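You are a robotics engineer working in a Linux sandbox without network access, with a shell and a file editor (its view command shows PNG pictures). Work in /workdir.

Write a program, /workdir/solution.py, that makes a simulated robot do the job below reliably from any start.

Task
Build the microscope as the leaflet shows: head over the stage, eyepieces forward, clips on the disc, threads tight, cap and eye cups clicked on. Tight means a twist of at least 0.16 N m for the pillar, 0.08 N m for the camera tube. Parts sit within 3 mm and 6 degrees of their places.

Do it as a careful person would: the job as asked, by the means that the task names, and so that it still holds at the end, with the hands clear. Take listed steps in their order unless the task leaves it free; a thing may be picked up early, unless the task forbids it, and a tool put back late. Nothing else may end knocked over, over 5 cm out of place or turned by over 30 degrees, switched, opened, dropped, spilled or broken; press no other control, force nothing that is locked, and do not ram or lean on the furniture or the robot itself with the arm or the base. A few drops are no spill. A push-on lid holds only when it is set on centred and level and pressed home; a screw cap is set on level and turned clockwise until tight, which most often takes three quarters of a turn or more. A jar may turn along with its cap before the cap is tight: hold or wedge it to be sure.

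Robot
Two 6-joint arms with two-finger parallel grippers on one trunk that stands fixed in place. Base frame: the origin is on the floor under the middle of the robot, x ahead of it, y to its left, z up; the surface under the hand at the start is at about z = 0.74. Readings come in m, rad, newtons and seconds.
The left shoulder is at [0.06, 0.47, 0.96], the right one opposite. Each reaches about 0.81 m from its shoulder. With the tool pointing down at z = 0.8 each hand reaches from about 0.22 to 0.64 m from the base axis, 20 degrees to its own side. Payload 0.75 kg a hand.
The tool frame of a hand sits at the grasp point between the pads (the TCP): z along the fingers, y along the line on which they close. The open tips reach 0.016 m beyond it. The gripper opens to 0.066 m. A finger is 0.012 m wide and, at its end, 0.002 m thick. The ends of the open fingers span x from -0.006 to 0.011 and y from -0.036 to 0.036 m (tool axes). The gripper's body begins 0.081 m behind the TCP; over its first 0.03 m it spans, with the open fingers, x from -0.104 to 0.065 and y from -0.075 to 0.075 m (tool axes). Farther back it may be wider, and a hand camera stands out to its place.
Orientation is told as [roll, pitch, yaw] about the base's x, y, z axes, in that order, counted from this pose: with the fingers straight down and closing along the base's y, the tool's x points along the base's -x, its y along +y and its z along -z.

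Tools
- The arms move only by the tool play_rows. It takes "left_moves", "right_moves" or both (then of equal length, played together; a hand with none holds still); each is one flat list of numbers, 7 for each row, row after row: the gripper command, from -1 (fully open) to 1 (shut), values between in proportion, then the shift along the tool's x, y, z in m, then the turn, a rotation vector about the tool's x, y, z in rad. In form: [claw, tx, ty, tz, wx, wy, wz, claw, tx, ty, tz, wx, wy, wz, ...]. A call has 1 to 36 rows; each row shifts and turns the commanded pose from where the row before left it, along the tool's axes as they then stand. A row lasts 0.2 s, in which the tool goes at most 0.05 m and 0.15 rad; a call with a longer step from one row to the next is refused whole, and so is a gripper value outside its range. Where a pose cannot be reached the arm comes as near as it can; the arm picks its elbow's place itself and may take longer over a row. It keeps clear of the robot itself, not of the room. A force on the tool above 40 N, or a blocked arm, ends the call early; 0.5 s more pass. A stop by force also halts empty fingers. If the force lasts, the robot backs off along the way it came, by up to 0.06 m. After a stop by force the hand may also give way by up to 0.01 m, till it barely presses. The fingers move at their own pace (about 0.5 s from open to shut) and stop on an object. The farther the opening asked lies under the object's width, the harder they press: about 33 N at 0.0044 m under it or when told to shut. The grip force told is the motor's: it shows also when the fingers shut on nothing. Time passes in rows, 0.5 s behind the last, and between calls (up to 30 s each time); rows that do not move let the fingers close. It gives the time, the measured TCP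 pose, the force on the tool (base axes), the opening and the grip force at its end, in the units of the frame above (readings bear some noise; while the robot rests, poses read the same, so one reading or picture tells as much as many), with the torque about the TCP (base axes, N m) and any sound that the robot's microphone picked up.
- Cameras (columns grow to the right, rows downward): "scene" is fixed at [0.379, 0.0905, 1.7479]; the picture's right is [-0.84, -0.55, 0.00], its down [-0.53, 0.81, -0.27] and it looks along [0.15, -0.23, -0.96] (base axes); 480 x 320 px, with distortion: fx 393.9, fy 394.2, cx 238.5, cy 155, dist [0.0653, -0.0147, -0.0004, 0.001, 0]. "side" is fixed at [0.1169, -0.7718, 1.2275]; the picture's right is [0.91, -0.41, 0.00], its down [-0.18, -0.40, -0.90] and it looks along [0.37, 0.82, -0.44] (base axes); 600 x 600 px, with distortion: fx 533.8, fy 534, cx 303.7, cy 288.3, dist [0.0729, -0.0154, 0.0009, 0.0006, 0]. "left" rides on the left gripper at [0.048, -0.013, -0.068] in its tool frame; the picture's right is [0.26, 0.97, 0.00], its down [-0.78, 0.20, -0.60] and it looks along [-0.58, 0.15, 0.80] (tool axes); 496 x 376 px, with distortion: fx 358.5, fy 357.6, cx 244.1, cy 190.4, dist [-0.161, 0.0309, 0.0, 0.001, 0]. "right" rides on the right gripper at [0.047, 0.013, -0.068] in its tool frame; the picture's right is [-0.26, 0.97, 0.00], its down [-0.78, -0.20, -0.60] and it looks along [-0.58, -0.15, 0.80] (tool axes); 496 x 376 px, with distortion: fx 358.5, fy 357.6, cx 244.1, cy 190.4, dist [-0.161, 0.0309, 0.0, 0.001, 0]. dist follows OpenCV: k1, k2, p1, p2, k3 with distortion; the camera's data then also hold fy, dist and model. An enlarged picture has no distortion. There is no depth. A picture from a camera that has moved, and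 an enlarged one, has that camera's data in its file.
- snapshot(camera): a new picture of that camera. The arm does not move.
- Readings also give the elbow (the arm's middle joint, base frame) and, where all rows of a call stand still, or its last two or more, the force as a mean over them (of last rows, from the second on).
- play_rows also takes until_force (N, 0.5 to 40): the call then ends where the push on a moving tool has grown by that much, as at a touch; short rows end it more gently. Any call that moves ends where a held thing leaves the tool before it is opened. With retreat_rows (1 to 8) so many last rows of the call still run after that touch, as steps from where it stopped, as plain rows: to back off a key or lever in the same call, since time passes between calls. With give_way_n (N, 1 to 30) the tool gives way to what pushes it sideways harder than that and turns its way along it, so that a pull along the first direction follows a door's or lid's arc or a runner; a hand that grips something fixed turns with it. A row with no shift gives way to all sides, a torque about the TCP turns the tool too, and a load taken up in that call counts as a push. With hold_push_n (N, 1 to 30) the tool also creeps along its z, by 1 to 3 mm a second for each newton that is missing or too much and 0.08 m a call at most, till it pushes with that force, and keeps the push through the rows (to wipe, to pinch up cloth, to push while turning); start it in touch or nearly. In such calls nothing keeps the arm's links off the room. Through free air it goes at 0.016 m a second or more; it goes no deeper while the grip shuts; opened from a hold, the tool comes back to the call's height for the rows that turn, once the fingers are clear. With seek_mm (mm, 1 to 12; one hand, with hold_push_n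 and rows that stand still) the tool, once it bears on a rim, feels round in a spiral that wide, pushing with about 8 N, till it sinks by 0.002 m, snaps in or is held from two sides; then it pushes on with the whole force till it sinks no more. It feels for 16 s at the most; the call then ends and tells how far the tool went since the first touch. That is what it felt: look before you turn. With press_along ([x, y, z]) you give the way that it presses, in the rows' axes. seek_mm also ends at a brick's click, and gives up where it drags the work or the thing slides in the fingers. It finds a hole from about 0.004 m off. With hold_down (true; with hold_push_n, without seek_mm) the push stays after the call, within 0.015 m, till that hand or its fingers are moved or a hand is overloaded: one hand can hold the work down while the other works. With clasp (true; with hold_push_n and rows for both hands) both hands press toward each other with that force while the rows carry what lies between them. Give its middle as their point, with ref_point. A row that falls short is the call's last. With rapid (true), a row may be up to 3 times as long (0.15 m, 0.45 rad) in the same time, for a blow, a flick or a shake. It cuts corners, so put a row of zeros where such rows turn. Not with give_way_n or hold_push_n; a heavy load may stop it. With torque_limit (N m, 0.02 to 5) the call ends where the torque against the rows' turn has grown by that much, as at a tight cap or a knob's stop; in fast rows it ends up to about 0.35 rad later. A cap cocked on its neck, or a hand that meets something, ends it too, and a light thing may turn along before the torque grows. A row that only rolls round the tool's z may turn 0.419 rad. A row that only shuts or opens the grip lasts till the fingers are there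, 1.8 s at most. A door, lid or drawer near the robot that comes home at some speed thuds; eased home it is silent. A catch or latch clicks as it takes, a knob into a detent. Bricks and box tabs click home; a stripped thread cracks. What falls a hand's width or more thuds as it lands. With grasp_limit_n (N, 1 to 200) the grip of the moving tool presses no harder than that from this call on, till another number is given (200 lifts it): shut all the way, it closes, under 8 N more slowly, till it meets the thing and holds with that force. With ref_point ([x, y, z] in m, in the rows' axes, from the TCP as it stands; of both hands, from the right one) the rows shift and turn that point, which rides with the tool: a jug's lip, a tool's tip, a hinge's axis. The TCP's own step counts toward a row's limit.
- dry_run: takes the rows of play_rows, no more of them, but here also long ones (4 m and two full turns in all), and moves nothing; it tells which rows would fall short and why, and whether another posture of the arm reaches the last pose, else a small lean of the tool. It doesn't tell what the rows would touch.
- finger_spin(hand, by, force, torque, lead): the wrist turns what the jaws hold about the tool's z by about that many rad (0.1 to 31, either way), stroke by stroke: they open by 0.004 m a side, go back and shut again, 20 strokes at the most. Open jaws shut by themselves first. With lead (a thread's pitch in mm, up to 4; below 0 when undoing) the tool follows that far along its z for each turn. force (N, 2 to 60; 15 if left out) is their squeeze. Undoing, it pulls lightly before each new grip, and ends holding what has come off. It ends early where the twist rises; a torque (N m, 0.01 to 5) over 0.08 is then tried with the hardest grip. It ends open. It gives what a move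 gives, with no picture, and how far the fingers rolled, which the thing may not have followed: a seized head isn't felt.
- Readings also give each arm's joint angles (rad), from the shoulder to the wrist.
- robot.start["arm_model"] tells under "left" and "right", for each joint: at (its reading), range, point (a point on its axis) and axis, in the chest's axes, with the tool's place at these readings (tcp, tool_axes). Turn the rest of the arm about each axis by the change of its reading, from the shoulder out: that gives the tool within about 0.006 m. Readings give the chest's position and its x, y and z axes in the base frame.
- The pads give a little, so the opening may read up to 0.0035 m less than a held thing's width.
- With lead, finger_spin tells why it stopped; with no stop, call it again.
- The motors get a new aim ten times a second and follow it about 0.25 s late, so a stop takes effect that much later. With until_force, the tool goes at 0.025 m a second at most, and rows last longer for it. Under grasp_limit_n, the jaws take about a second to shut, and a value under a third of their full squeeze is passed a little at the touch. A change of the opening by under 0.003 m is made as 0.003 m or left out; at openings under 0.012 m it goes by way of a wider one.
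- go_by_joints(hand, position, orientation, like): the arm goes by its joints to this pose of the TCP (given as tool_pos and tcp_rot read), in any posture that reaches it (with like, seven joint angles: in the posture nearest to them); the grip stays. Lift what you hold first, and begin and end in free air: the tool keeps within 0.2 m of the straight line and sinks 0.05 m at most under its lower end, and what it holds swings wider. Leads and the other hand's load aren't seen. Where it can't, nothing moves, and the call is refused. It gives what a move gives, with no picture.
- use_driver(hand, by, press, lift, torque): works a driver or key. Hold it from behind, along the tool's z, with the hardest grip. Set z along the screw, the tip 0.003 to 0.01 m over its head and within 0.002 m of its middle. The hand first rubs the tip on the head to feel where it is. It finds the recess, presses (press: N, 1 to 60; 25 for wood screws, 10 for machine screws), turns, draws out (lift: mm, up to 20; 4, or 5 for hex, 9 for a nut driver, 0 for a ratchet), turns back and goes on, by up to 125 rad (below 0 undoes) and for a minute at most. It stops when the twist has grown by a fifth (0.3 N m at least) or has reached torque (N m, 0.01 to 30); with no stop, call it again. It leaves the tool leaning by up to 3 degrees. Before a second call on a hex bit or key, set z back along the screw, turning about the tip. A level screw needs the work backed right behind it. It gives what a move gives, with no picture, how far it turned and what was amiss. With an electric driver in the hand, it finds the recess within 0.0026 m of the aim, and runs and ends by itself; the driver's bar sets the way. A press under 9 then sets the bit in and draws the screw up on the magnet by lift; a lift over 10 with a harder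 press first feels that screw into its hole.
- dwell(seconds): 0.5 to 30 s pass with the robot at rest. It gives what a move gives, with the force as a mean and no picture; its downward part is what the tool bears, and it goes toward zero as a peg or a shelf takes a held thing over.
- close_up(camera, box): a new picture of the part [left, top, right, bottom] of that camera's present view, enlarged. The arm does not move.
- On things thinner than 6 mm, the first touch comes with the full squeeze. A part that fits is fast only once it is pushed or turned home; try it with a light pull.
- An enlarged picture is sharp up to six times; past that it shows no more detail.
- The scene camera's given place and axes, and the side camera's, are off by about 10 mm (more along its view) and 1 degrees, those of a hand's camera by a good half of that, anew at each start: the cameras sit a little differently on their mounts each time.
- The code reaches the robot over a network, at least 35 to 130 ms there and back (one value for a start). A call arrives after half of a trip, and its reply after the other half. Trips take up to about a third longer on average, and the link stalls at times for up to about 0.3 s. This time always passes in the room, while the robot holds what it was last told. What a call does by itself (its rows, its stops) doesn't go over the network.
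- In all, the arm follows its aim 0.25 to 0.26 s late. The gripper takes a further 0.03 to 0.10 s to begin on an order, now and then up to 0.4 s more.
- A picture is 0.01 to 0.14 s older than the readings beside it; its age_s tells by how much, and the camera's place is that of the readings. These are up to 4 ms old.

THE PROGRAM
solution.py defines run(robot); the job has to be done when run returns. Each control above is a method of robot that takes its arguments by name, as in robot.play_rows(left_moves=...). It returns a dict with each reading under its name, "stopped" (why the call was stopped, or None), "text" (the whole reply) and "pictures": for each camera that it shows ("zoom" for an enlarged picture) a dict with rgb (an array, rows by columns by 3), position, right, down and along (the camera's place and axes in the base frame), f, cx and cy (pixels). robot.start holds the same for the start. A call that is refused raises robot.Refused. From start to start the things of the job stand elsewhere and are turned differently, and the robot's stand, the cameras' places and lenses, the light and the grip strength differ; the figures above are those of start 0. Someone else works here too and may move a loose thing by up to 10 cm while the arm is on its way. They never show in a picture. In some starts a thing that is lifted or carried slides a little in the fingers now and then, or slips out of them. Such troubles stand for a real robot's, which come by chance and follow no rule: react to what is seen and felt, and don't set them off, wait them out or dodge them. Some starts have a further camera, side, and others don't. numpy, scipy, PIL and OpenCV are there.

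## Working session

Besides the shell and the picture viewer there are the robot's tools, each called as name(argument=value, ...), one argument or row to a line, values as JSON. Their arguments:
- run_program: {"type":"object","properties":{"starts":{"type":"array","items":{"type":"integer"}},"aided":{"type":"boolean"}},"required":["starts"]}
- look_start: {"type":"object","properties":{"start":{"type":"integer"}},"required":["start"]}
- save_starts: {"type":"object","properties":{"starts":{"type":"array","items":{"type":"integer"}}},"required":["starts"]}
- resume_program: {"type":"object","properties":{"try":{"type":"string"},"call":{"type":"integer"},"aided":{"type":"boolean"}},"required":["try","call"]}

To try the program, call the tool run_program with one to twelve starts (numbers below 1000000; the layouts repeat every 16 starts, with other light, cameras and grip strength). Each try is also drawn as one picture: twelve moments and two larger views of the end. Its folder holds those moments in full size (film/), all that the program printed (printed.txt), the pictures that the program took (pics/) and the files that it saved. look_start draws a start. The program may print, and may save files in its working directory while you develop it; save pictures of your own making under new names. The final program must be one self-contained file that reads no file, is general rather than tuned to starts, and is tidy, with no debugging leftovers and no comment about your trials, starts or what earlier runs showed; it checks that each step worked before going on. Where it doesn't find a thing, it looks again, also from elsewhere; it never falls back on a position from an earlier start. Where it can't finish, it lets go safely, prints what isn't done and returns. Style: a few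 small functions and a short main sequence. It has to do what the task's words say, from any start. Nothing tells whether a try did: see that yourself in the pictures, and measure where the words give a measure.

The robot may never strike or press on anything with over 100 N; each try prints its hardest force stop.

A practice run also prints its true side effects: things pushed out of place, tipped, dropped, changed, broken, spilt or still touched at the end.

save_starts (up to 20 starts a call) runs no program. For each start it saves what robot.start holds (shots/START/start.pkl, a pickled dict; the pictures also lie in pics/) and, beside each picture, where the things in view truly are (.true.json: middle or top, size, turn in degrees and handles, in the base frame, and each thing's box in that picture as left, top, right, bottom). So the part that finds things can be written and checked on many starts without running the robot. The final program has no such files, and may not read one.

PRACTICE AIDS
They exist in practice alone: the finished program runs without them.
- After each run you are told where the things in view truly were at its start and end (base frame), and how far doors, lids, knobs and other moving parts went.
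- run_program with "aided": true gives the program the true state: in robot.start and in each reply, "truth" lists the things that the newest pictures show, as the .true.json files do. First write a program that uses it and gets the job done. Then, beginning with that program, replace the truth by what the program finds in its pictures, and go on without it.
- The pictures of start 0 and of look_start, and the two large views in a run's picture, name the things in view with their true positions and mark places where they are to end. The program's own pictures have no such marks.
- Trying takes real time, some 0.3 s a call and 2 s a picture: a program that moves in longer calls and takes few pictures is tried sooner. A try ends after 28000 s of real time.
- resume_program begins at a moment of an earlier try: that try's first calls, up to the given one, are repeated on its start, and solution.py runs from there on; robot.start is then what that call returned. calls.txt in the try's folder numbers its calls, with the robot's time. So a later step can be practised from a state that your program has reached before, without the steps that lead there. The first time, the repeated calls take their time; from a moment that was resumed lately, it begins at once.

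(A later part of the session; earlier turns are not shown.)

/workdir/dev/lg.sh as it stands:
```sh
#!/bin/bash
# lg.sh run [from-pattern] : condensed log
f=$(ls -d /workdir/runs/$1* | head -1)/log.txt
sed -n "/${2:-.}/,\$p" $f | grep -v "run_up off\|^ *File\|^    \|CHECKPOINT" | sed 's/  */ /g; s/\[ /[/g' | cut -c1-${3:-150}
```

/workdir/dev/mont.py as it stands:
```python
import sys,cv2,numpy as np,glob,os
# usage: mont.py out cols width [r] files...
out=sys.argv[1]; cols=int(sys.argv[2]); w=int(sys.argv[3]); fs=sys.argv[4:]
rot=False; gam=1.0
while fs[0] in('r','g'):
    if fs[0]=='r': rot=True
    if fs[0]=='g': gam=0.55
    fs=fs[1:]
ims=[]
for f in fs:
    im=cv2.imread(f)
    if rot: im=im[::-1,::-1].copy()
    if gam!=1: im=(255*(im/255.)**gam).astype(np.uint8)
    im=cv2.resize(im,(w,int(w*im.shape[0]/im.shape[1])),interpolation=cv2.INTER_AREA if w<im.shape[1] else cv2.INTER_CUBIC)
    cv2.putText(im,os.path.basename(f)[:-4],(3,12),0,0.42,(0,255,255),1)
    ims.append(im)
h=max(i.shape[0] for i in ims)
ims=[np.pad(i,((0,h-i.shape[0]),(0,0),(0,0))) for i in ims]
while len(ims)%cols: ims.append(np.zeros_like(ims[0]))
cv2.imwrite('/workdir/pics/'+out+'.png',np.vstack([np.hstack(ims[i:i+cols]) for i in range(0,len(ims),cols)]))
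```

```bash
cd /workdir; cat dev/hook.py dev/util.py; cat src/c_vision.py; grep -n "cup" src/b_shapes.py
```

```text
# ---- dev hooks
import re,pickle,time,base64,zlib
_run=run
np.set_printoptions(precision=2,suppress=True,linewidth=200)
NAME={'microscope base':'base','stage disc':'disc','stage clip':'clip','stop collar':'collar','focus arm':'arm','microscope head':'head','eyepiece':'eyepiece','microscope camera':'camera','pillar':'pillar','pillar cap':'cap','eye cup':'cup','camera tube':'tube','eyepiece rest':'rest'}
def true_pose(t):
    k=NAME[t['name']]; yaw=np.radians(t['yaw']+(0 if k=='clip' else 90)); R=rot([0,0,yaw])
    off={'clip':-0.0155,'arm':0.056,'head':0.0114}.get(k,0)
    p=np.array(t['centre'])+R@[off,0,0]; p[2]=t['foot_top_z'][0]
    return k,frame(p,R)
def true_things(truth):
    B=[true_pose(t) for t in truth if t['name'] in NAME]
    for k,T in list(B):
        if k in('camera','pillar'): U=T.copy(); U[2,3]=0.74; B.append(({'camera':'cradle','pillar':'foot'}[k],U))
    return [Thing(k,T) for k,T in B]
class DEV: save=False; calls=0; n=0; fits=[]; log=None; clock=0; truth=None
def log(*a):
    if DEV.log is None: DEV.log=open('log.txt','w')
    print('[%d %.0fs]'%(DEV.calls,DEV.clock),*a,file=DEV.log,flush=True)
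def mm(d): return np.round(np.array(d)*1000,1)
def tw(d): return np.round(np.array(d)*[1e3,1e3,1e3,57.3,57.3,57.3],1)
class Spy:
    Refused=None
    def __init__(s,r): s.r=r; s.start=r.start; s.Refused=r.Refused
    def __getattr__(s,k):
        f=getattr(s.r,k)
        def g(**kw):
            r=f(**kw); DEV.calls+=1; DEV.clock=r.get('clock',DEV.clock)
            if r.get('truth'): DEV.truth=r['truth']
            if r['stopped']: log('STOPPED',k,r['stopped'])
            for l in r['text'].split('\n'):
                if not re.match(r'(clock|(left|right)_[a-z_ ]+|chest [a-z]+):|.*joints allow|stops so far|stopped in',l) and k in('play_rows','dwell','finger_spin'): log('TEXT',l[:200])
            return r
        return g
def draw(view,scene,others=(),k=1,gam=0.6):
    im=cv2.resize((255*(view.rgb[:,:,::-1]/255.)**gam).astype(np.uint8),None,fx=k,fy=k,interpolation=cv2.INTER_CUBIC)
    for i,(m,T) in enumerate(scene):
        P=outline(view,m,T,[*scene,*others],500)[0]
        for u,v in (view.pixels(put(P,T))+0.5)*k-0.5:
            u,v=int(round(u)),int(round(v)); im[v:v+k,u:u+k]=[(0,0,255),(0,255,0),(255,0,255),(255,255,0)][i%4]
    return im
def kind_of(m): return next((k for k,v in SHAPES.items() if v is m),None) or next((k for k,v in SHAPES.items() if v.v.shape==m.v.shape and (v.tone==m.tone).all()),'fingers')
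_fit=fit
cv2.setNumThreads(1)
def fit(view,mesh,T,prior,spread,others=(),reaches=(8,6,4,3,2,2,1.5,1.5)):
    U,q=_fit(view,mesh,T,prior,spread,others,reaches)
    if not hasattr(view,'id') or view.owner!=id(view):
        view.id=DEV.n; DEV.n+=1; view.owner=id(view); view.fits={}; view.call=DEV.calls; DEV.fits.append(view)
        while len(DEV.fits)>3: flush(DEV.fits.pop(0))
    k=kind_of(mesh); view.fits[k]=(mesh,U,q,others,prior,spread)
    return U,q
_search=search
def search(view,mesh,starts,spread,others,span):
    old=getattr(view,'best',{}).get(kind_of(mesh)); T,q=_search(view,mesh,starts,spread,others,span)
    new=(mesh,T,q,others,starts[0],spread); view.best=getattr(view,'best',{})
    view.fits[kind_of(mesh)]=view.best[kind_of(mesh)]=new if old is None or q>old[2]+.08 else old
    return T,q
def flush(v):
    if not DEV.save: return
    im=draw(v,[f[:2] for f in v.fits.values()],list(v.fits.values())[0][3])
    cv2.putText(im,'%d c%d '%(v.id,v.call)+' '.join('%s %.2f'%(k,f[2]) for k,f in v.fits.items()),(60,12),0,0.45,(0,255,255),1)
    cv2.imwrite('v%03d.jpg'%v.id,im,[1,92])
    with open('views.pkl','ab') as o: pickle.dump(dict(id=v.id,call=v.call,rgb=cv2.imencode('.png',v.rgb)[1],T=v.T,f=v.f,c=v.centre,fits={k:(f[1],f[2],[(kind_of(m),T,m.v if kind_of(m)=='fingers' else None) for m,T in f[3]],f[4],f[5]) for k,f in v.fits.items()}),o)
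def dump():
    while DEV.fits: flush(DEV.fits.pop(0))
def checkpoint(room,name):
    idx=lambda t:None if t is None else room.things.index(t)
    st=dict(calls=DEV.calls,edges=(room.right_edge,room.left_edge,room.scene_error),things=[(t.kind,t.T,idx(t.parent),{k:v for k,v in t.__dict__.items() if k not in('kind','T','mesh','parent','riders')}) for t in room.things],
        arms=[({k:v for k,v in a.__dict__.items() if k not in('robot','held','reply','last_view')},idx(a.held)) for a in room.arms])
    pickle.dump(st,open('cp_%s.pkl'%name,'wb')); log('CHECKPOINT',name,'call',DEV.calls)
def restore(robot,blob):
    st=pickle.loads(zlib.decompress(base64.b64decode(blob))); room=Room.__new__(Room); room.robot=robot; room.settled=None; DEV.calls=st['calls']; room.right_edge,room.left_edge,room.scene_error=(*st['edges'],0)[:3]
    room.things=[Thing(k,T) for k,T,p,d in st['things']]
    for t,(k,T,p,d) in zip(room.things,st['things']):
        t.__dict__.update(d); t.match=t.match if t.match<9 else 0.
        if p is not None: t.join(room.things[p])
    room.arms=[]
    for d,h in st['arms']:
        a=Arm.__new__(Arm); a.__dict__.update(d); a.robot=robot; a.reply=dict(clock=0,stopped=None); a.last_view=View(dict(right=[1,0,0],down=[0,1,0],along=[0,0,1],position=[0,0,0],f=310,cx=247.5,cy=187,rgb=np.zeros((375,496,3),np.uint8))); a.held=None if h is None else room.things[h]; room.arms.append(a)
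    return room
def truth(room):
    "fresh truth from the scene and side cameras"
    out={}
    for c in('scene','side'):
        if c in CAMS:
            for t in room.robot.snapshot(camera=c).get('truth',[]):
                if t['name'] in NAME: out.setdefault(next((k for k in out if k[0]==NAME[t['name']] and np.linalg.norm(np.subtract(k[1],t['centre']))<.004),(NAME[t['name']],tuple(t['centre']))),t)
    return list(out.values())
CAMS=('scene','side')
def run(robot):
    robot=Spy(robot); DEV.save=True
    try: main(robot)
    except Exception as e:
        import traceback; log('CRASH',traceback.format_exc()); print('CRASH',repr(e))
    finally: dump()
_plan=plan
def way_text(way,*Ts):
    g=way.grasp; qs=[way.arm.joints(T@g) for T in Ts]
    return '%s%d%s h%d '%(way.arm.name[0].upper(),round(np.degrees(np.arccos(-g[2,2]))),'^' if g[2,0]>.01 else '',np.degrees(np.arctan2(g[1,2],g[0,2])) if g[2,2]>-.999 else 999)+' '.join(str(np.degrees(q).round().astype(int)) for q in qs)
def plan(room,thing,goal):
    t=time.process_time(); way,st=_plan(room,thing,goal)
    log('plan',thing.kind,'direct' if st is goal else 'SPOT',way_text(way,thing.T,st.rate(way)[1]),'cost %.1f cpu %.1f'%(st.rate(way)[0],time.process_time()-t))
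    return way,st
_look_for=look_for
def look_for(room,view,thing):
    t=time.process_time(); log('LOOKFOR',thing.kind,mm(thing.T[:3,3])); _look_for(room,view,thing); log('LOOKED',thing.kind,'LOST' if thing.lost else '',mm(put(thing.mesh.middle,thing.T)),'axis',thing.T[:3,2],'cpu %.0f'%(time.process_time()-t),true_of(room,thing))
def true_of(room,thing):
    c=[t for t in (truth(room) if DEV.truth else []) if NAME[t['name']]==thing.kind]
    if not c: return ''
    t=min(c,key=lambda t:np.linalg.norm(t['centre']-put(thing.mesh.middle,thing.T))); return 'TRUE %s tilt %d'%(mm(t['centre']),t['tilt'])
_make_out=make_out
def make_out(room,thing):
    T=thing.T; DEV.quiet=True
    try: q,U=_make_out(room,thing)
    finally: DEV.quiet=False
    log(' make_out',mm(put(thing.mesh.middle,T)),T[:3,2],'-> q%.2f'%q,mm(put(thing.mesh.middle,U)),U[:3,2]); return q,U
DEV.quiet=False
_locate=locate
def locate(room,arm,thing,view,*a):
    T=thing.T.copy(); q=_locate(room,arm,thing,view,*a)
    if arm is not None and not DEV.quiet: log(' locate',thing.kind,'v%d q%.2f'%(view.id,q),tw(twist(T,thing.T)),'at',mm(thing.T[:3,3]))
    return q
_ch=check_hold
def check_hold(room,arm,view,*a):
    T=arm.pose()@arm.hold; r=_ch(room,arm,view,*a); log(' hold',arm.held.kind,'v%d q%.2f'%(view.id,view.fits[arm.held.kind][2]),tw(twist(T,arm.pose()@arm.hold)),'gap',mm(arm.gap),''if r else'UNSEEN'); return r
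_feed=Arm.feed
def feed(s,goal,*a,**k):
    c=DEV.calls; r=_feed(s,goal,*a,**k); log(' feed',DEV.calls-c,'miss',mm(r),tw(twist(s.pose(),goal))[3:],'F',s.force); return r
Arm.feed=feed
_drive=Arm.drive
def drive(s,direction,depth,force,*a,**k):
    c=DEV.calls; T=s.pose(); h=s.sounds; r=_drive(s,direction,depth,force,*a,**k); log(' drive',DEV.calls-c,'of',mm(depth),force,'N got',mm(r),tw(twist(T,s.pose())),'F',s.force,'CLICK'*(s.sounds>h)); return r
Arm.drive=drive
def show(room,*kinds):
    for t in truth(room):
        if NAME[t['name']] in kinds:
            k,T=true_pose(t); log('  TRUE',k,mm(T[:3,3]),'yaw',(t['yaw']+90),'tilt',t['tilt'],'z',t['foot_top_z'])
def peek(room,p,tag,half=60):
    if 'side' not in CAMS: return
    s=room.side; d=np.array(p)-s['position']; z=d@s['along']; u=s['cx']+s['f']*(d@s['right'])/z; v=s['cy']+s['f']*(d@s['down'])/z
    im=room.robot.close_up(camera='side',box=[int(a) for a in(u-half,v-half,u+half,v+half)])['pictures']['zoom']['rgb']
    cv2.imwrite('p%04d_%s.jpg'%(DEV.calls,tag),im[:,:,::-1])
def begin(robot,both=True):
    global CAMS
    if BLOB: room=restore(robot,BLOB); room.side=robot.snapshot(camera='side')['pictures']['side']; return room
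    CAMS=[c for c in CAMS if c in robot.start['pictures']]
    room=Room(robot); room.side=robot.start['pictures'].get('side')
    for a in room.arms: a.jump(room.home(a))
    room.things=true_things(truth(room)); log([t.kind for t in room.things])
    if not room.all('rest'):
        e=sorted(room.all('eyepiece')+room.all('clip'),key=lambda t:t.T[1,3]); d=(e[-1].T-e[0].T)[:3,3]; T=yawed((*e[0].T[:2,3],.74),np.arctan2(-d[0],d[1]))@frame((0,.079,0)); room.things.append(Thing('rest',T))
    room.left_edge=max(.18,room.one('head').T[1,3]+.055); room.right_edge=min(t.T[1,3] for t in room.things)
    for a in room.arms[::-1]:
        calibrate(room,a); log('errors',np.degrees(a.errors[:9]),mm(a.errors[9:12]),tw(a.errors[12:]))
        if a.name=='left': room.park(a)
    checkpoint(room,'cal'); return room
def M(x=0,y=0,z=0,yaw=0): return yawed(np.array([x,y,z])/1000,np.radians(yaw))
_ru=Arm.run_up
def run_up(s,goal,direction,distance,*a):
    r=_ru(s,goal,direction,distance,*a); log(' run_up off',mm(s.pose()[:3,3]-(goal[:3,3]-distance*s.course[0])),'F',s.force); return r
Arm.run_up=run_up
_route=route
def route(*a):
    t=time.process_time(); r=_route(*a); t=time.process_time()-t
    if t>4: log(' route',r and len(r),'cpu %.1f'%t)
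    return r
TRACE=[]
_play=Arm.play
def play(s,rows,**o):
    r=_play(s,rows,**o); TRACE.append((DEV.calls,DEV.clock,s.name,len(rows),inverse(s.shoulder,s.aim,s.q),s.q,s.pose(),s.force,s.torque,s.gap,s.held and s.held.kind)); return r
Arm.play=play
_dump=dump
def dump(): _dump(); pickle.dump(TRACE,open('trace.pkl','wb'))


# ---------------------------------------------------------------- fitting shapes to pictures

class View:
    """An undistorted picture and the pose of its camera."""

    def __init__(self, picture):
        axes = np.array([picture["right"], picture["down"], picture["along"]]).T
        self.T = frame(picture["position"], Rotation.from_matrix(axes).as_matrix())
        self.f, self.centre, self.rgb = picture["f"], np.array([picture["cx"], picture["cy"]]), picture["rgb"]
        self.size = np.array(self.rgb.shape[1::-1])

    @cached_property
    def image(self):
        return cv2.GaussianBlur(np.sqrt(self.rgb.astype(np.float32) + 6) * 16, (0, 0), 0.7)

    @cached_property
    def slopes(self):
        grey = cv2.GaussianBlur(self.image, (0, 0), 1.0).mean(2)
        g = np.stack([cv2.Sobel(grey, -1, 1, 0), cv2.Sobel(grey, -1, 0, 1)], -1) / 8
        return g / (np.linalg.norm(g, axis=2, keepdims=True) + 2)

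    def pixels(self, X):
        return self.centre + self.f * X[..., :2] / np.maximum(X[..., 2:], 1e-4)


def first_hit(X, scene):
    """Depth and tone of the nearest face on the rays through the camera-frame points X."""
    u = X[:, :2] / X[:, 2:]
    depth, tone = np.full(len(X), 9.0), np.full(len(X), -1.0)
    for mesh, T in scene:
        V, n = put(mesh.v, T), mesh.n @ T[:3, :3].T
        d = (n * V[mesh.f[:, 0]]).sum(1)
        facing = (d < 0) & (V[mesh.f, 2].min(1) > 0.004)
        if not facing.any():
            continue
        quad = (V[:, :2] / np.maximum(V[:, 2:], 1e-4))[mesh.f[facing]]
        low, high = quad.min(1), quad.max(1)
        near = np.flatnonzero(((u >= low.min(0)) & (u <= high.max(0))).all(1))
        x, y = u[near, :1], u[near, 1:]
        i, j = np.nonzero((x >= low[:, 0]) & (x <= high[:, 0]) & (y >= low[:, 1]) & (y <= high[:, 1]))
        a = quad[j] - u[near[i], None]
        b = np.roll(a, -1, 1)
        inside = (a[..., 0] * b[..., 1] - a[..., 1] * b[..., 0] <= 1e-14).all(1)
        i, j = near[i[inside]], np.flatnonzero(facing)[j[inside]]
        z = d[j] / ((n[j, :2] * u[i]).sum(1) + n[j, 2])
        np.minimum.at(depth, i, z)
        tone[i[z <= depth[i]]] = mesh.tone[j[z <= depth[i]]]
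    return depth, tone


def normals(view, P, D, T):
    uv = view.pixels(put(P, T))
    d = view.pixels(put(P + 1e-4 * D, T)) - uv
    return uv, d[:, ::-1] * [-1, 1] / (np.linalg.norm(d, axis=1, keepdims=True) + 1e-12)


def outline(view, mesh, T, others, count=400):
    """Visible edge points of a mesh: their places and directions in it, and the sign of the step in brightness."""
    V = put(mesh.v, T)
    a, b = (((mesh.n @ T[:3, :3].T) * V[mesh.f[:, 0]]).sum(1) < 0)[mesh.side].T
    uv = view.pixels(V[mesh.e])
    k = np.flatnonzero(((a != b) | (a & b & mesh.crease)) & (V[mesh.e, 2].min(1) > 0.01)
                       & ((uv.max(1) > 0) & (uv.min(1) < view.size)).all(1))
    if not len(k):
        return np.zeros((0, 3)), np.zeros((0, 3)), np.zeros(0)
    run = np.cumsum(np.linalg.norm(uv[k, 1] - uv[k, 0], axis=1))
    s = np.arange(0.5, run[-1], np.clip(run[-1] / count / 2, 2.5, 8))
    i = np.searchsorted(run, s)
    start, end = mesh.v[mesh.e[k[i]]].transpose(1, 0, 2)
    P = end + (start - end) * ((run[i] - s) / np.diff(np.r_[0, run])[i])[:, None]
    D = (end - start) / np.linalg.norm(end - start, axis=1, keepdims=True)
    uv, n = normals(view, P, D, T)
    seen = ((uv > 3) & (uv < view.size - 4)).all(1)
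    P, D, n, crease = P[seen], D[seen], n[seen], mesh.crease[k[i]][seen]
    X = put(P, T)
    step = 0.6 * np.c_[n, np.zeros(len(n))] * X[:, 2:] / view.f
    z, tone = (a.reshape(2, -1) for a in first_hit(np.r_[X - step, X + step], [(mesh, T), *others]))
    z = z - X[:, 2]
    keep = (z.max(0) > -0.0006) & (z.min(0) > -0.004) & (
        (tone[0] != tone[1]) | (abs(z[0] - z[1]) > 0.002) | crease & (abs(z).max(0) < 0.002))
    tone = np.where(tone < 0, 0.5, tone)
    sign = np.sign(tone[1] - tone[0]) * (abs(tone[1] - tone[0]) > 0.3) * (tone.min(0) < 0.2)
    return P[keep], D[keep], sign[keep]


def nearest_edges(view, uv, n, sign, reach):
    """The offset along each normal to the best picture edge nearby, and that edge's weight."""
    s = np.arange(-np.ceil(reach) - 1, np.ceil(reach) + 1.01, 0.5)
    lines = [uv[:, None] + s[:, None] * n[:, None] + side * n[:, None, ::-1] * [-1, 1] for side in (-1.5, 0, 1.5)]
    values = sum(cv2.remap(view.image, m.astype(np.float32), None, cv2.INTER_LINEAR, borderMode=cv2.BORDER_REPLICATE) for m in lines) / 3
    s, g = s[1:-1], values[:, 2:] - values[:, :-2]
    e = np.linalg.norm(g, axis=2) / 1.73 * (g.sum(2) * sign[:, None] >= 0)
    mid = e[:, 1:-1]
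    score = ((mid >= e[:, :-2]) & (mid > e[:, 2:])) * np.sqrt(mid) * np.exp(-0.5 * (s[1:-1] / (0.6 * reach)) ** 2)
    i, j = np.arange(len(e)), score.argmax(1) + 1
    a, b, c = e[i, j - 1], e[i, j], e[i, j + 1]
    offset = np.clip(s[j] + 0.25 * (a - c) / np.minimum(a - 2 * b + c, -1e-6), -reach - 1, reach + 1)
    return offset, (score.max(1) > 0) * b * b / (b * b + 16)


def fit(view, mesh, T, prior, spread, others=(), reaches=(8, 6, 4, 3, 2, 2, 1.5, 1.5)):
    """Refines a camera-frame pose on the picture's edges; also gives the share of the outline that is found."""
    stiffness = 1 / np.array(spread) ** 2
    for count, reach in enumerate(reaches):
        if count % 2 == 0:
            P, D, sign = outline(view, mesh, T, others)
        if len(P) < 12:
            return T, 0.0
        uv, n = normals(view, P, D, T)
        offset, strength = nearest_edges(view, uv, n, sign, reach)
        X = put(P, T)
        g = (np.c_[n, -(n * X[:, :2]).sum(1) / X[:, 2]] * view.f / X[:, 2:]) @ T[:3, :3]
        A, d = np.c_[g, np.cross(P, g)], np.zeros(6)
        pull = stiffness * twist(np.eye(4), inv(T) @ prior)
        for _ in range(5):
            w = 0.3 * strength / (1 + ((offset - A @ d) / (0.3 * reach)) ** 2) ** 2
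            d = np.linalg.solve(A.T @ (A * w[:, None]) + np.diag(stiffness), A.T @ (w * offset) + pull)
        T = moved(T, d)
    return T, float(np.mean(strength * np.exp(-(offset - A @ d) ** 2 / 2)))


def slide(view, mesh, T, span, others=(), give=None):
    """Slides the outline over the picture by up to span pixels; gives the best overlay's pose and score.

    The camera is taken to have turned; with give, the thing to have shifted, by so much more easily along each of its axes."""
    P, D, sign = outline(view, mesh, T, others, 150)
    if len(P) < 12:
        return T, 0.0
    uv, n = normals(view, P, D, T)
    slopes, total = np.pad(view.slopes, ((span, span), (span, span), (0, 0))), 0
    for (u, v), normal, s in zip(np.rint(uv).astype(int), n.astype(np.float32), sign):
        c = slopes[v:v + 2 * span + 1, u:u + 2 * span + 1] @ normal
        c = np.maximum(c * float(s), 0) * 1.26 if s else abs(c)
        total = total + c * c * c
    step = np.array(np.unravel_index(total.argmax(), total.shape))[::-1] - span
    a = put(P, T).mean(0)
    b = np.r_[a[:2] / a[2] + step / view.f, 1]
    if give is None:
        return frame(R=rot(np.cross(a, b) / np.linalg.norm(a) / np.linalg.norm(b))) @ T, total.max() / len(uv)
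    across = np.c_[np.eye(2), -b[:2]]
    return T @ frame(np.linalg.pinv(across @ (T[:3, :3] * give)) @ across @ -a * give), total.max() / len(uv)


def search(view, mesh, starts, spread, others, span):
    """The best of the fits that begin at these poses or up to span (m) beside them; the first pose is the likeliest."""
    found, give = [], np.array(spread[:3]) + 0.15 * max(spread[:3])
    for start in starts:
        pixels = int(np.clip(view.f * span / np.linalg.norm(put(mesh.middle, start)), 4, 60))
        for T in (start, slide(view, mesh, start, pixels, others, give)[0]):
            T, quality = fit(view, mesh, T, start, spread, others, (6, 5, 4, 3, 2, 2, 1.5, 1.5))
            found.append((quality - 0.04 * (start is not starts[0]) - 2 * np.linalg.norm((T - start)[:3, 3]), T, quality))
    return max(found, key=lambda option: option[0])[1:]
128:    "cup": Mesh(lathe([(12.4, 0), (16.2, 0), (16.2, 7.5), (18.2, 9.3), (18.2, 16.9), (15.9, 16.9), (13.5, 14.6), (13.5, 9.1), (12.4, 9.1)], BLACK)),
```

```bash
cd /workdir; r=runs/053_start49; python dev/mont.py m 4 400 $r/v171.jpg $r/v173.jpg $r/v176.jpg $r/v177.jpg $r/v178.jpg $r/v180.jpg $r/v181.jpg $r/v186.jpg $r/v189.jpg $r/v194.jpg $r/v195.jpg $r/v196.jpg; for s in 48 50 51 52 53 54 55; do echo == $s; grep "hold cup" runs/053_start$s/log.txt | sed 's/  */ /g' | awk '{printf "%s%s ", $6, ($NF=="UNSEEN"?"!":"")} END{print ""}'; done
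```

```text
== 48
q0.04! q0.04! q0.04! q0.74 q0.75 q0.61 q0.58 q0.60 q0.60 q0.68 q0.60 q0.55 
== 50

== 51
q0.55 q0.47 q0.51 q0.63 q0.53 q0.51 
== 52
q0.54 q0.48 q0.45 q0.21! q0.17! q0.14! q0.52 q0.50 q0.51 q0.49 
== 53
q0.61 q0.60 q0.56 q0.60 q0.58 q0.55 
== 54
q0.52 q0.48 q0.52 q0.55 q0.52 q0.51 
== 55
q0.25! q0.20! q0.18! q0.63 q0.59 q0.60 q0.26! q0.10! q0.07! q0.56 q0.55 q0.51 
```

View /workdir/pics/m.png

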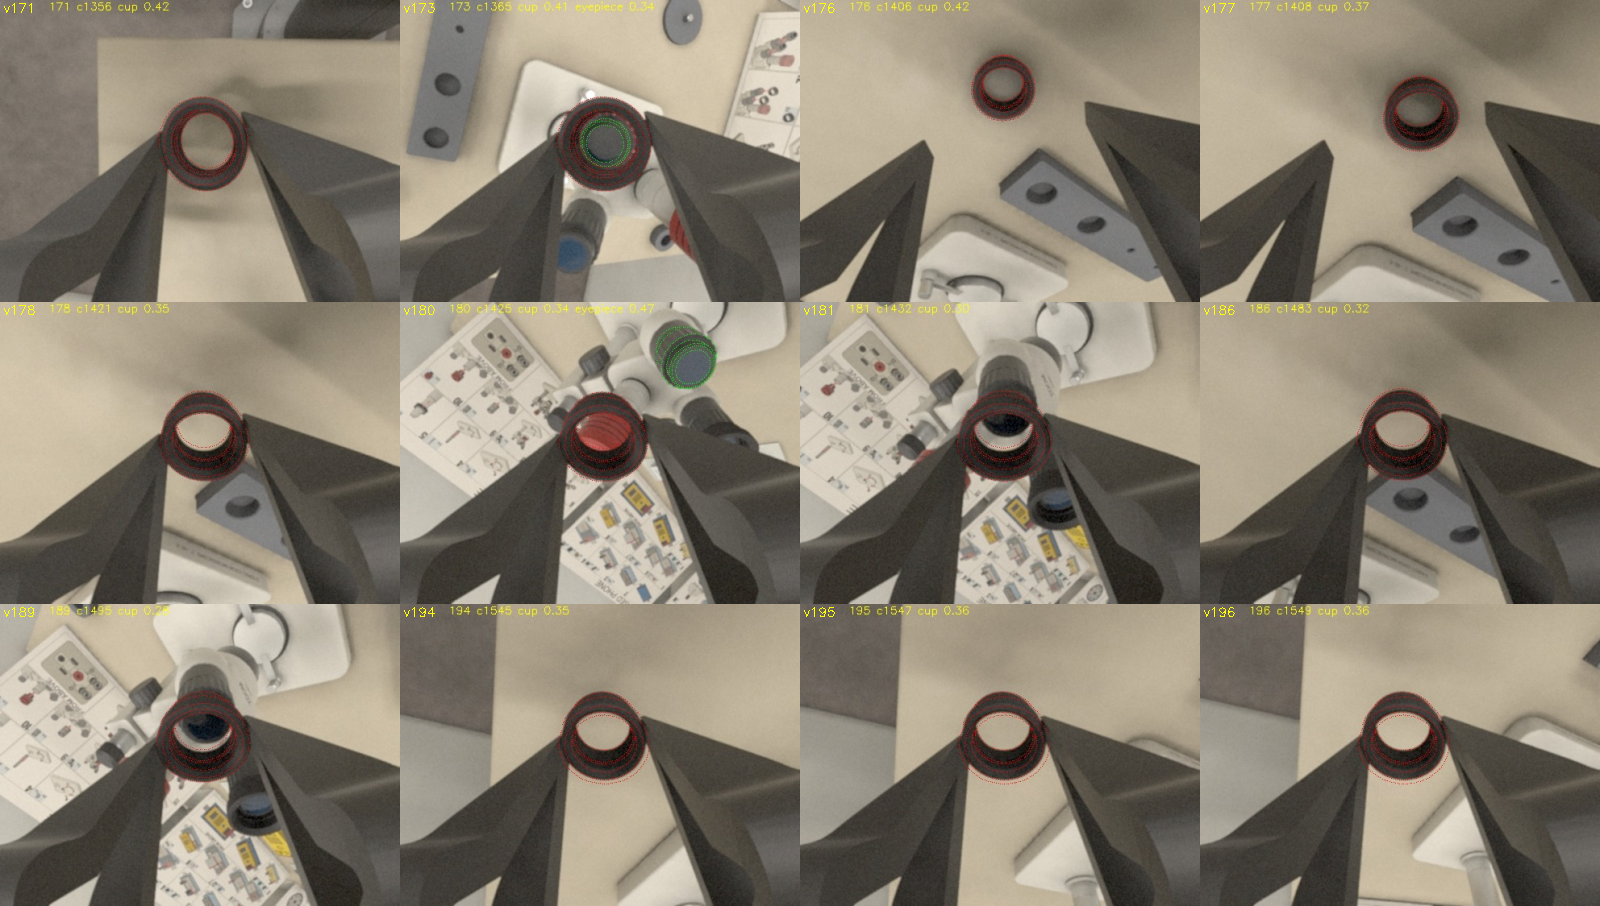

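```bash
cd /workdir; for s in 48 52 55; do echo == $s; bash dev/lg.sh 053_start$s "STEP left eye cup" 150 | grep -B7 -A9 -m1 "UNSEEN"; done; echo; bash dev/lg.sh 053_start55 "STEP left eye cup" 150 | grep  "PRINT\|LOOKED\|plan\|STOPPED"
```

```text
== 48
[1352 1838s] ==== STEP left eye cup
[1360 1843s] plan cup direct R20^ h0 [44 44 96 -4 59 1] [62 42 63 -50 51 -134] cost 1.0 cpu 1.1
[1363 1851s] locate cup v171 q0.74 [0.1 -1.8 -1.3 -0. -0. 0. ] at [321.3 -250.2 738.7]
[1365 1853s] locate cup v172 q0.01 [0. 0. 0. 0. 0. 0.] at [321.3 -250.2 738.7]
[1374 1860s] feed 8 miss [-0.3 -0.4 -0.4] [0.3 0. 0.3] F [0.7 0.3 1.7]
[1378 1864s] hold cup v173 q0.04 [0. 0. 0. 0. 0. 0.] gap 32.9 UNSEEN
[1380 1866s] hold cup v174 q0.04 [0. 0. 0. 0. 0. 0.] gap 32.9 UNSEEN
[1382 1868s] hold cup v175 q0.04 [0. 0. 0. 0. 0. 0.] gap 32.9 UNSEEN
[1399 1881s] drive 17 of 58.1 2 N got 60.1 [-1.1 -2.7 -60.7 -0.3 0.3 0. ] F [0.9 0.3 1.3] 
[1401 1884s] PRINT left eye cup: the cup does not hang right in the hand
[1410 1891s] LOOKFOR cup [319.1 -257.5 732.1]
[1414 1904s] make_out [238.1 -243.9 748.4] [-0. 0. 1.] -> q0.76 [237. -245.6 745. ] [0.01 -0. 1. ]
[1416 1904s] LOOKED cup [236.9 -245.6 748.4] axis [0. -0. 1.] cpu 14 TRUE [225. -248. 748.] tilt 0
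[1416 1904s] plan cup direct R40^ h0 [30 41 116 40 53 27] [45 40 59 13 48 100] cost 0.9 cpu 1.1
[1418 1921s] locate eyepiece v178 q0.70 [-0.1 -0.7 -0.5 0. 0.1 0. ] at [494.4 -12.7 929.6]
== 52
[1389 2001s] TRUE hea(-1 -1 -3 y0) cup(-3 -1 -2 t31) cup(-160 -183 -223) twists []
[1389 2001s] ==== STEP right eye cup
[1397 2009s] plan cup direct R30^ h0 [47 45 99 4 63 12] [47 32 69 3 56 88] cost 0.7 cpu 1.0
[1400 2017s] locate cup v180 q0.64 [1.3 1.7 -1.1 0. 0. 0. ] at [247.2 -259.3 738.9]
[1402 2019s] locate cup v181 q0.63 [-0.1 0.4 -0.3 -0. -0. -0. ] at [247. -258.9 738.6]
[1411 2027s] feed 8 miss [0.5 -0.3 -0.8] [0.7 -0.1 -0.1] F [0.8 0.1 1.6]
[1413 2029s] STOPPED play_rows stopped in row 2 (right hand): the held thing left the tool; the commanded pose is now the measured one
[1415 2031s] hold cup v182 q0.21 [0. 0. 0. 0. 0. 0.] gap 32.8 UNSEEN
[1417 2033s] hold cup v183 q0.17 [0. 0. 0. 0. 0. 0.] gap 32.8 UNSEEN
[1419 2035s] hold cup v184 q0.14 [0. 0. 0. 0. 0. 0.] gap 32.8 UNSEEN
[1425 2041s] drive 6 of 76.3 2 N got 2.2 [-0.1 0.8 -2.9 0.3 -0.2 -0.1] F [0.3 1.6 0.5] 
[1427 2044s] PRINT right eye cup: the cup does not hang right in the hand
[1436 2051s] LOOKFOR cup [253.3 -250.3 807.9]
[1440 2064s] make_out [248. -258.1 748.4] [0. 0. 1.] -> q0.63 [248.3 -255.4 744.4] [0.02 -0.03 1. ]
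[1442 2064s] LOOKED cup [248.2 -255.1 748.4] axis [0. -0. 1.] cpu 12 TRUE [255. -243. 748.] tilt 0
[1442 2064s] plan cup direct R20^ h0 [46 39 107 7 50 23] [52 32 68 -10 56 100] cost 0.7 cpu 0.8
[1444 2078s] locate eyepiece v187 q0.54 [0.4 -0.8 -0.8 0.1 0.2 0.1] at [442.1 -92. 928.4]
== 55
[1308 1772s] ==== STEP left eye cup
[1317 1780s] plan cup direct R30^ h0 [44 44 100 25 60 30] [72 41 72 -65 72 -61] cost 0.7 cpu 1.1
[1320 1788s] locate cup v160 q0.66 [-0.7 0.3 -1. -0. 0. -0. ] at [255.1 -220.1 739. ]
[1322 1790s] locate cup v161 q0.66 [-0.4 -0.3 0. -0. 0. 0. ] at [254.7 -220.4 739.1]
[1331 1798s] feed 8 miss [-0.1 0.3 -0.7] [-0.1 0.2 -0.1] F [2.2 0.8 0. ]
[1333 1800s] STOPPED play_rows stopped in row 2 (right hand): the held thing left the tool; the commanded pose is now the measured one
[1335 1802s] hold cup v162 q0.25 [0. 0. 0. 0. 0. 0.] gap 32.8 UNSEEN
[1337 1804s] hold cup v163 q0.20 [0. 0. 0. 0. 0. 0.] gap 32.8 UNSEEN
[1339 1806s] hold cup v164 q0.18 [0. 0. 0. 0. 0. 0.] gap 32.8 UNSEEN
[1344 1810s] drive 5 of 72.9 2 N got 0.7 [1.2 0.2 -1.1 0.2 -0.5 0.1] F [1. 0.5 0.4] 
[1346 1813s] PRINT left eye cup: the cup does not hang right in the hand
[1355 1820s] LOOKFOR cup [259.5 -213.1 806.8]
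[1359 1831s] make_out [258.6 -218.4 748.5] [0. -0. -1.] -> q0.72 [255.6 -214. 744.8] [0.01 -0.02 1. ]
[1361 1831s] LOOKED cup [255.5 -213.8 748.4] axis [0. -0. 1.] cpu 12 TRUE [235. -193. 748.] tilt 0
[1361 1831s] plan cup direct R30^ h0 [45 45 99 25 60 31] [72 41 72 -65 72 -61] cost 0.7 cpu 1.0
[1363 1847s] locate eyepiece v167 q0.59 [1.3 0.2 0.7 0. 0.1 0. ] at [445.3 -73.5 929.8]

[1317 1780s] plan cup direct R30^ h0 [44 44 100 25 60 30] [72 41 72 -65 72 -61] cost 0.7 cpu 1.1
[1333 1800s] STOPPED play_rows stopped in row 2 (right hand): the held thing left the tool; the commanded pose is now the measured one
[1346 1813s] PRINT left eye cup: the cup does not hang right in the hand
[1361 1831s] LOOKED cup [255.5 -213.8 748.4] axis [0. -0. 1.] cpu 12 TRUE [235. -193. 748.] tilt 0
[1361 1831s] plan cup direct R30^ h0 [45 45 99 25 60 31] [72 41 72 -65 72 -61] cost 0.7 cpu 1.0
[1380 1871s] STOPPED play_rows stopped in row 2 (right hand): the held thing left the tool; the commanded pose is now the measured one
[1434 1932s] plan cup direct R10^ h0 [38 40 100 7 48 22] [62 33 71 -35 73 -26] cost 0.6 cpu 1.1
[1451 1952s] STOPPED play_rows stopped in row 2 (right hand): the held thing left the tool; the commanded pose is now the measured one
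[1464 1966s] PRINT right eye cup: the cup does not hang right in the hand
[1479 1984s] LOOKED cup [355. -258.2 748.4] axis [0. -0. 1.] cpu 12 TRUE [331. -235. 748.] tilt 0
[1479 1984s] plan cup direct R0 h999 [41 36 107 1 36 12] [59 28 78 -30 62 0] cost 0.5 cpu 1.0
[1497 2014s] STOPPED play_rows stopped in row 2 (right hand): the held thing left the tool; the commanded pose is now the measured one
[1540 2059s] PRINT right eye cup: no free way for the right arm
[1557 2105s] STOPPED play_rows stopped in row 1 (right hand): the force on the tool passed its limit at 40 N (the readings are from after the stop); t
[1613 2191s] PRINT The microscope is built.
[1617 2200s] PRINT FINAL dis(0 1 0) cli(-1 0 0 y0) cli(1 1 0 y1) col(0 0 -1) arm(0 0 -3 y-1) hea(0 1 -4 y0) eye(-1 0 -4 t31) eye(-1 0 -4 t31) cam(-1 2
```

```bash
cd /workdir; a=runs/053_start52; b=runs/053_start55; python dev/mont.py m 4 400 $a/v181.jpg $a/v182.jpg $a/v183.jpg $a/v184.jpg $b/v161.jpg $b/v162.jpg $b/v163.jpg $b/v164.jpg; bash dev/lg.sh 053_start55 "STEP right eye cup" 190 | head -70
```

```text
[1425 1923s] ==== STEP right eye cup
[1434 1932s] plan cup direct R10^ h0 [38 40 100 7 48 22] [62 33 71 -35 73 -26] cost 0.6 cpu 1.1
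[1437 1940s] locate cup v175 q0.68 [-0.8 -0.5 -1.5 -0. -0. -0. ] at [353.9 -262.7 738.5]
[1439 1942s] locate cup v176 q0.67 [-0. 0.4 -0.6 -0. -0. 0. ] at [353.9 -262.2 737.9]
[1449 1950s] feed 9 miss [0.3 -0.3 0.9] [0. -0.2 -0.4] F [0.2 0.7 0.7]
[1451 1952s] STOPPED play_rows stopped in row 2 (right hand): the held thing left the tool; the commanded pose is now the measured one
[1453 1954s] hold cup v177 q0.26 [0. 0. 0. 0. 0. 0.] gap 33.5 UNSEEN
[1455 1956s] hold cup v178 q0.10 [0. 0. 0. 0. 0. 0.] gap 33.5 UNSEEN
[1457 1958s] hold cup v179 q0.07 [0. 0. 0. 0. 0. 0.] gap 33.5 UNSEEN
[1462 1962s] drive 5 of 79.7 2 N got 0.1 [0.6 1.4 -0.2 0.2 -0.4 0.5] F [-0.4 -0.2 -0.2] 
[1464 1966s] PRINT right eye cup: the cup does not hang right in the hand
[1473 1972s] LOOKFOR cup [360.2 -249.6 813.4]
[1477 1984s] make_out [356.2 -259.5 748.5] [0. 0. -1.] -> q0.71 [354.8 -258.2 745.7] [-0.02 0. 1. ]
[1479 1984s] LOOKED cup [355. -258.2 748.4] axis [0. -0. 1.] cpu 12 TRUE [331. -235. 748.] tilt 0
[1479 1984s] plan cup direct R0 h999 [41 36 107 1 36 12] [59 28 78 -30 62 0] cost 0.5 cpu 1.0
[1481 1999s] locate eyepiece v182 q0.69 [0.2 0.8 1.3 0.1 -0.1 0. ] at [442.5 -131.3 929.3]
[1484 2003s] locate cup v183 q0.69 [-0.4 0.2 -2. -0. -0. 0. ] at [354.5 -258. 738. ]
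[1486 2005s] locate cup v184 q0.70 [0.2 -0.5 -0.2 0. -0. 0. ] at [354.7 -258.5 737.9]
[1495 2012s] feed 8 miss [2.6 1.8 -0.1] [-0.1 0.1 -0.1] F [-1.3 -0.9 1.5]
[1497 2014s] STOPPED play_rows stopped in row 2 (right hand): the held thing left the tool; the commanded pose is now the measured one
[1499 2016s] hold cup v185 q0.56 [-0.7 -1.2 -1.7 0.2 -0.6 -0. ] gap 32.8 
[1501 2020s] hold cup v186 q0.55 [0.1 0.1 -0.1 0.1 -0. 0.1] gap 32.8 
[1501 2020s] locate eyepiece v186 q0.59 [1. -0.2 0.1 0.3 0.1 0.2] at [443.5 -131.5 929.4]
[1507 2026s] feed 4 miss [2.3 -0.5 -5.2] [-0.1 0. -0.3] F [0.3 0.8 1. ]
[1509 2028s] hold cup v187 q0.51 [-1. -0.3 0.8 0. -0.1 0. ] gap 34.7 
[1509 2028s] locate eyepiece v187 q0.68 [-0.1 -0.4 -0.5 0. -0. 0. ] at [443.4 -132. 928.9]
[1514 2033s] feed 5 miss [0.4 0.4 0. ] [-0.1 0.2 -0.1] F [-0.4 0.3 0. ]
[1527 2043s] drive 13 of 7.2 5 N got 6.5 [4. 1.7 -4.9 0.3 -0.6 0.4] F [-4. -1. 8.1] 
[1533 2048s] TEXT heard: snap
[1534 2049s] drive 7 of 5.9 26 N got 1.5 [0.8 0.8 -1.1 0.1 -0.4 0.2] F [-2.6 1.6 10.5] CLICK
[1537 2052s] locate eyepiece v188 q0.71 [0.3 1.1 1. -0.1 0.1 -0.1] at [443.7 -130.9 929.9]
[1537 2052s] locate cup v188 q0.72 [0.9 0.5 -0.8 0.2 -0.1 0.1] at [426.2 -130. 959.6]
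[1537 2052s] OFFSET cup [0.4 0.5 -0.5 0.2 -0.1 0.3]
[1539 2057s] locate base v189 q0.93 [1. -0.5 -0.2 -0. 0. -0.1] at [506.8 -104.8 739.7]
[1539 2057s] locate head v189 q0.58 [1. 0.9 0.8 -0.5 -0.2 -0.2] at [481.1 -102.1 835.7]
[1539 2057s] turn head right [89. 65.] 85.0 
[1540 2059s] PRINT right eye cup: no free way for the right arm
[1544 2088s] locate base v190 q0.86 [-0.4 1.1 0.3 -0.1 -0.1 0.2] at [506.4 -103.8 740. ]
[1544 2088s] locate head v190 q0.72 [-0.2 -0.4 -0.5 0.5 0.2 -0.2] at [480.4 -101.4 835.5]
[1544 2088s] turn head right [89. 65.] 85.0 
[1547 2096s] locate head v191 q0.66 [-1.5 0. -1.1 0.1 0.4 -0.5] at [478.9 -101.3 834.4]
[1549 2098s] locate head v192 q0.62 [0.5 0. -0. 0. -0. 0.2] at [479.4 -101.3 834.4]
[1557 2105s] STOPPED play_rows stopped in row 1 (right hand): the force on the tool passed its limit at 40 N (the readings are from after the stop); the commanded pose is now the measured on
[1557 2105s] feed 7 miss [6.7 8.4 47.6] [-1.9 -1. 0.5] F [0.1 0.6 5. ]
[1559 2109s] locate head v193 q0.58 [-0.1 -0.1 0. -0.1 -0. -0.1] at [479.3 -101.4 834.4]
[1569 2117s] feed 9 miss [-1. -0.1 -8.7] [1.2 -0.2 0.1] F [-2.3 -4.1 -2.2]
[1571 2120s] locate head v194 q0.62 [0. -2. -0.4 -0. -0. 1.2] at [479.3 -103.4 834. ]
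[1580 2127s] feed 8 miss [-0.1 0.6 0.4] [0.6 1.1 1. ] F [-2.9 -1.9 1.9]
[1587 2145s] locate base v195 q0.89 [0.3 0.2 -0.2 0. -0.1 -0.1] at [506.7 -103.6 739.8]
[1587 2145s] locate head v195 q0.57 [0.6 -0.1 1.6 -0. -0.4 0.9] at [480.4 -104.9 835.5]
[1587 2145s] turn head right [97. 73.] 90.0 
[1590 2155s] locate head v196 q0.63 [-1.2 0. -1.3 0.2 0.6 -0.5] at [479.2 -104.9 834.2]
[1592 2157s] locate head v197 q0.60 [0.1 -0.3 0.6 0. -0. -0. ] at [479.3 -105.2 834.8]
[1601 2164s] feed 8 miss [0.6 0.9 -0.3] [0.6 1.1 -0.2] F [-3.3 -1.5 2.1]
[1611 2191s] locate base v198 q0.90 [-0.2 -0.5 -0.5 -0. 0.1 -0.1] at [506.5 -104.1 739.3]
[1611 2191s] locate head v198 q0.60 [0.7 0.6 0.5 -0.4 0. 1.8] at [479.9 -103. 835.3]
[1613 2191s] TRUE hea(0 1 -4 y0) cup(-2 1 -3 t31) cup(-2 0 -3 t31) twists []
[1613 2191s] PRINT The microscope is built.
[1617 2200s] PRINT FINAL dis(0 1 0) cli(-1 0 0 y0) cli(1 1 0 y1) col(0 0 -1) arm(0 0 -3 y-1) hea(0 1 -4 y0) eye(-1 0 -4 t31) eye(-1 0 -4 t31) cam(-1 2 -2) pil(0 0 0) cap(0 0 0) cup(-2 1 -3 t
```

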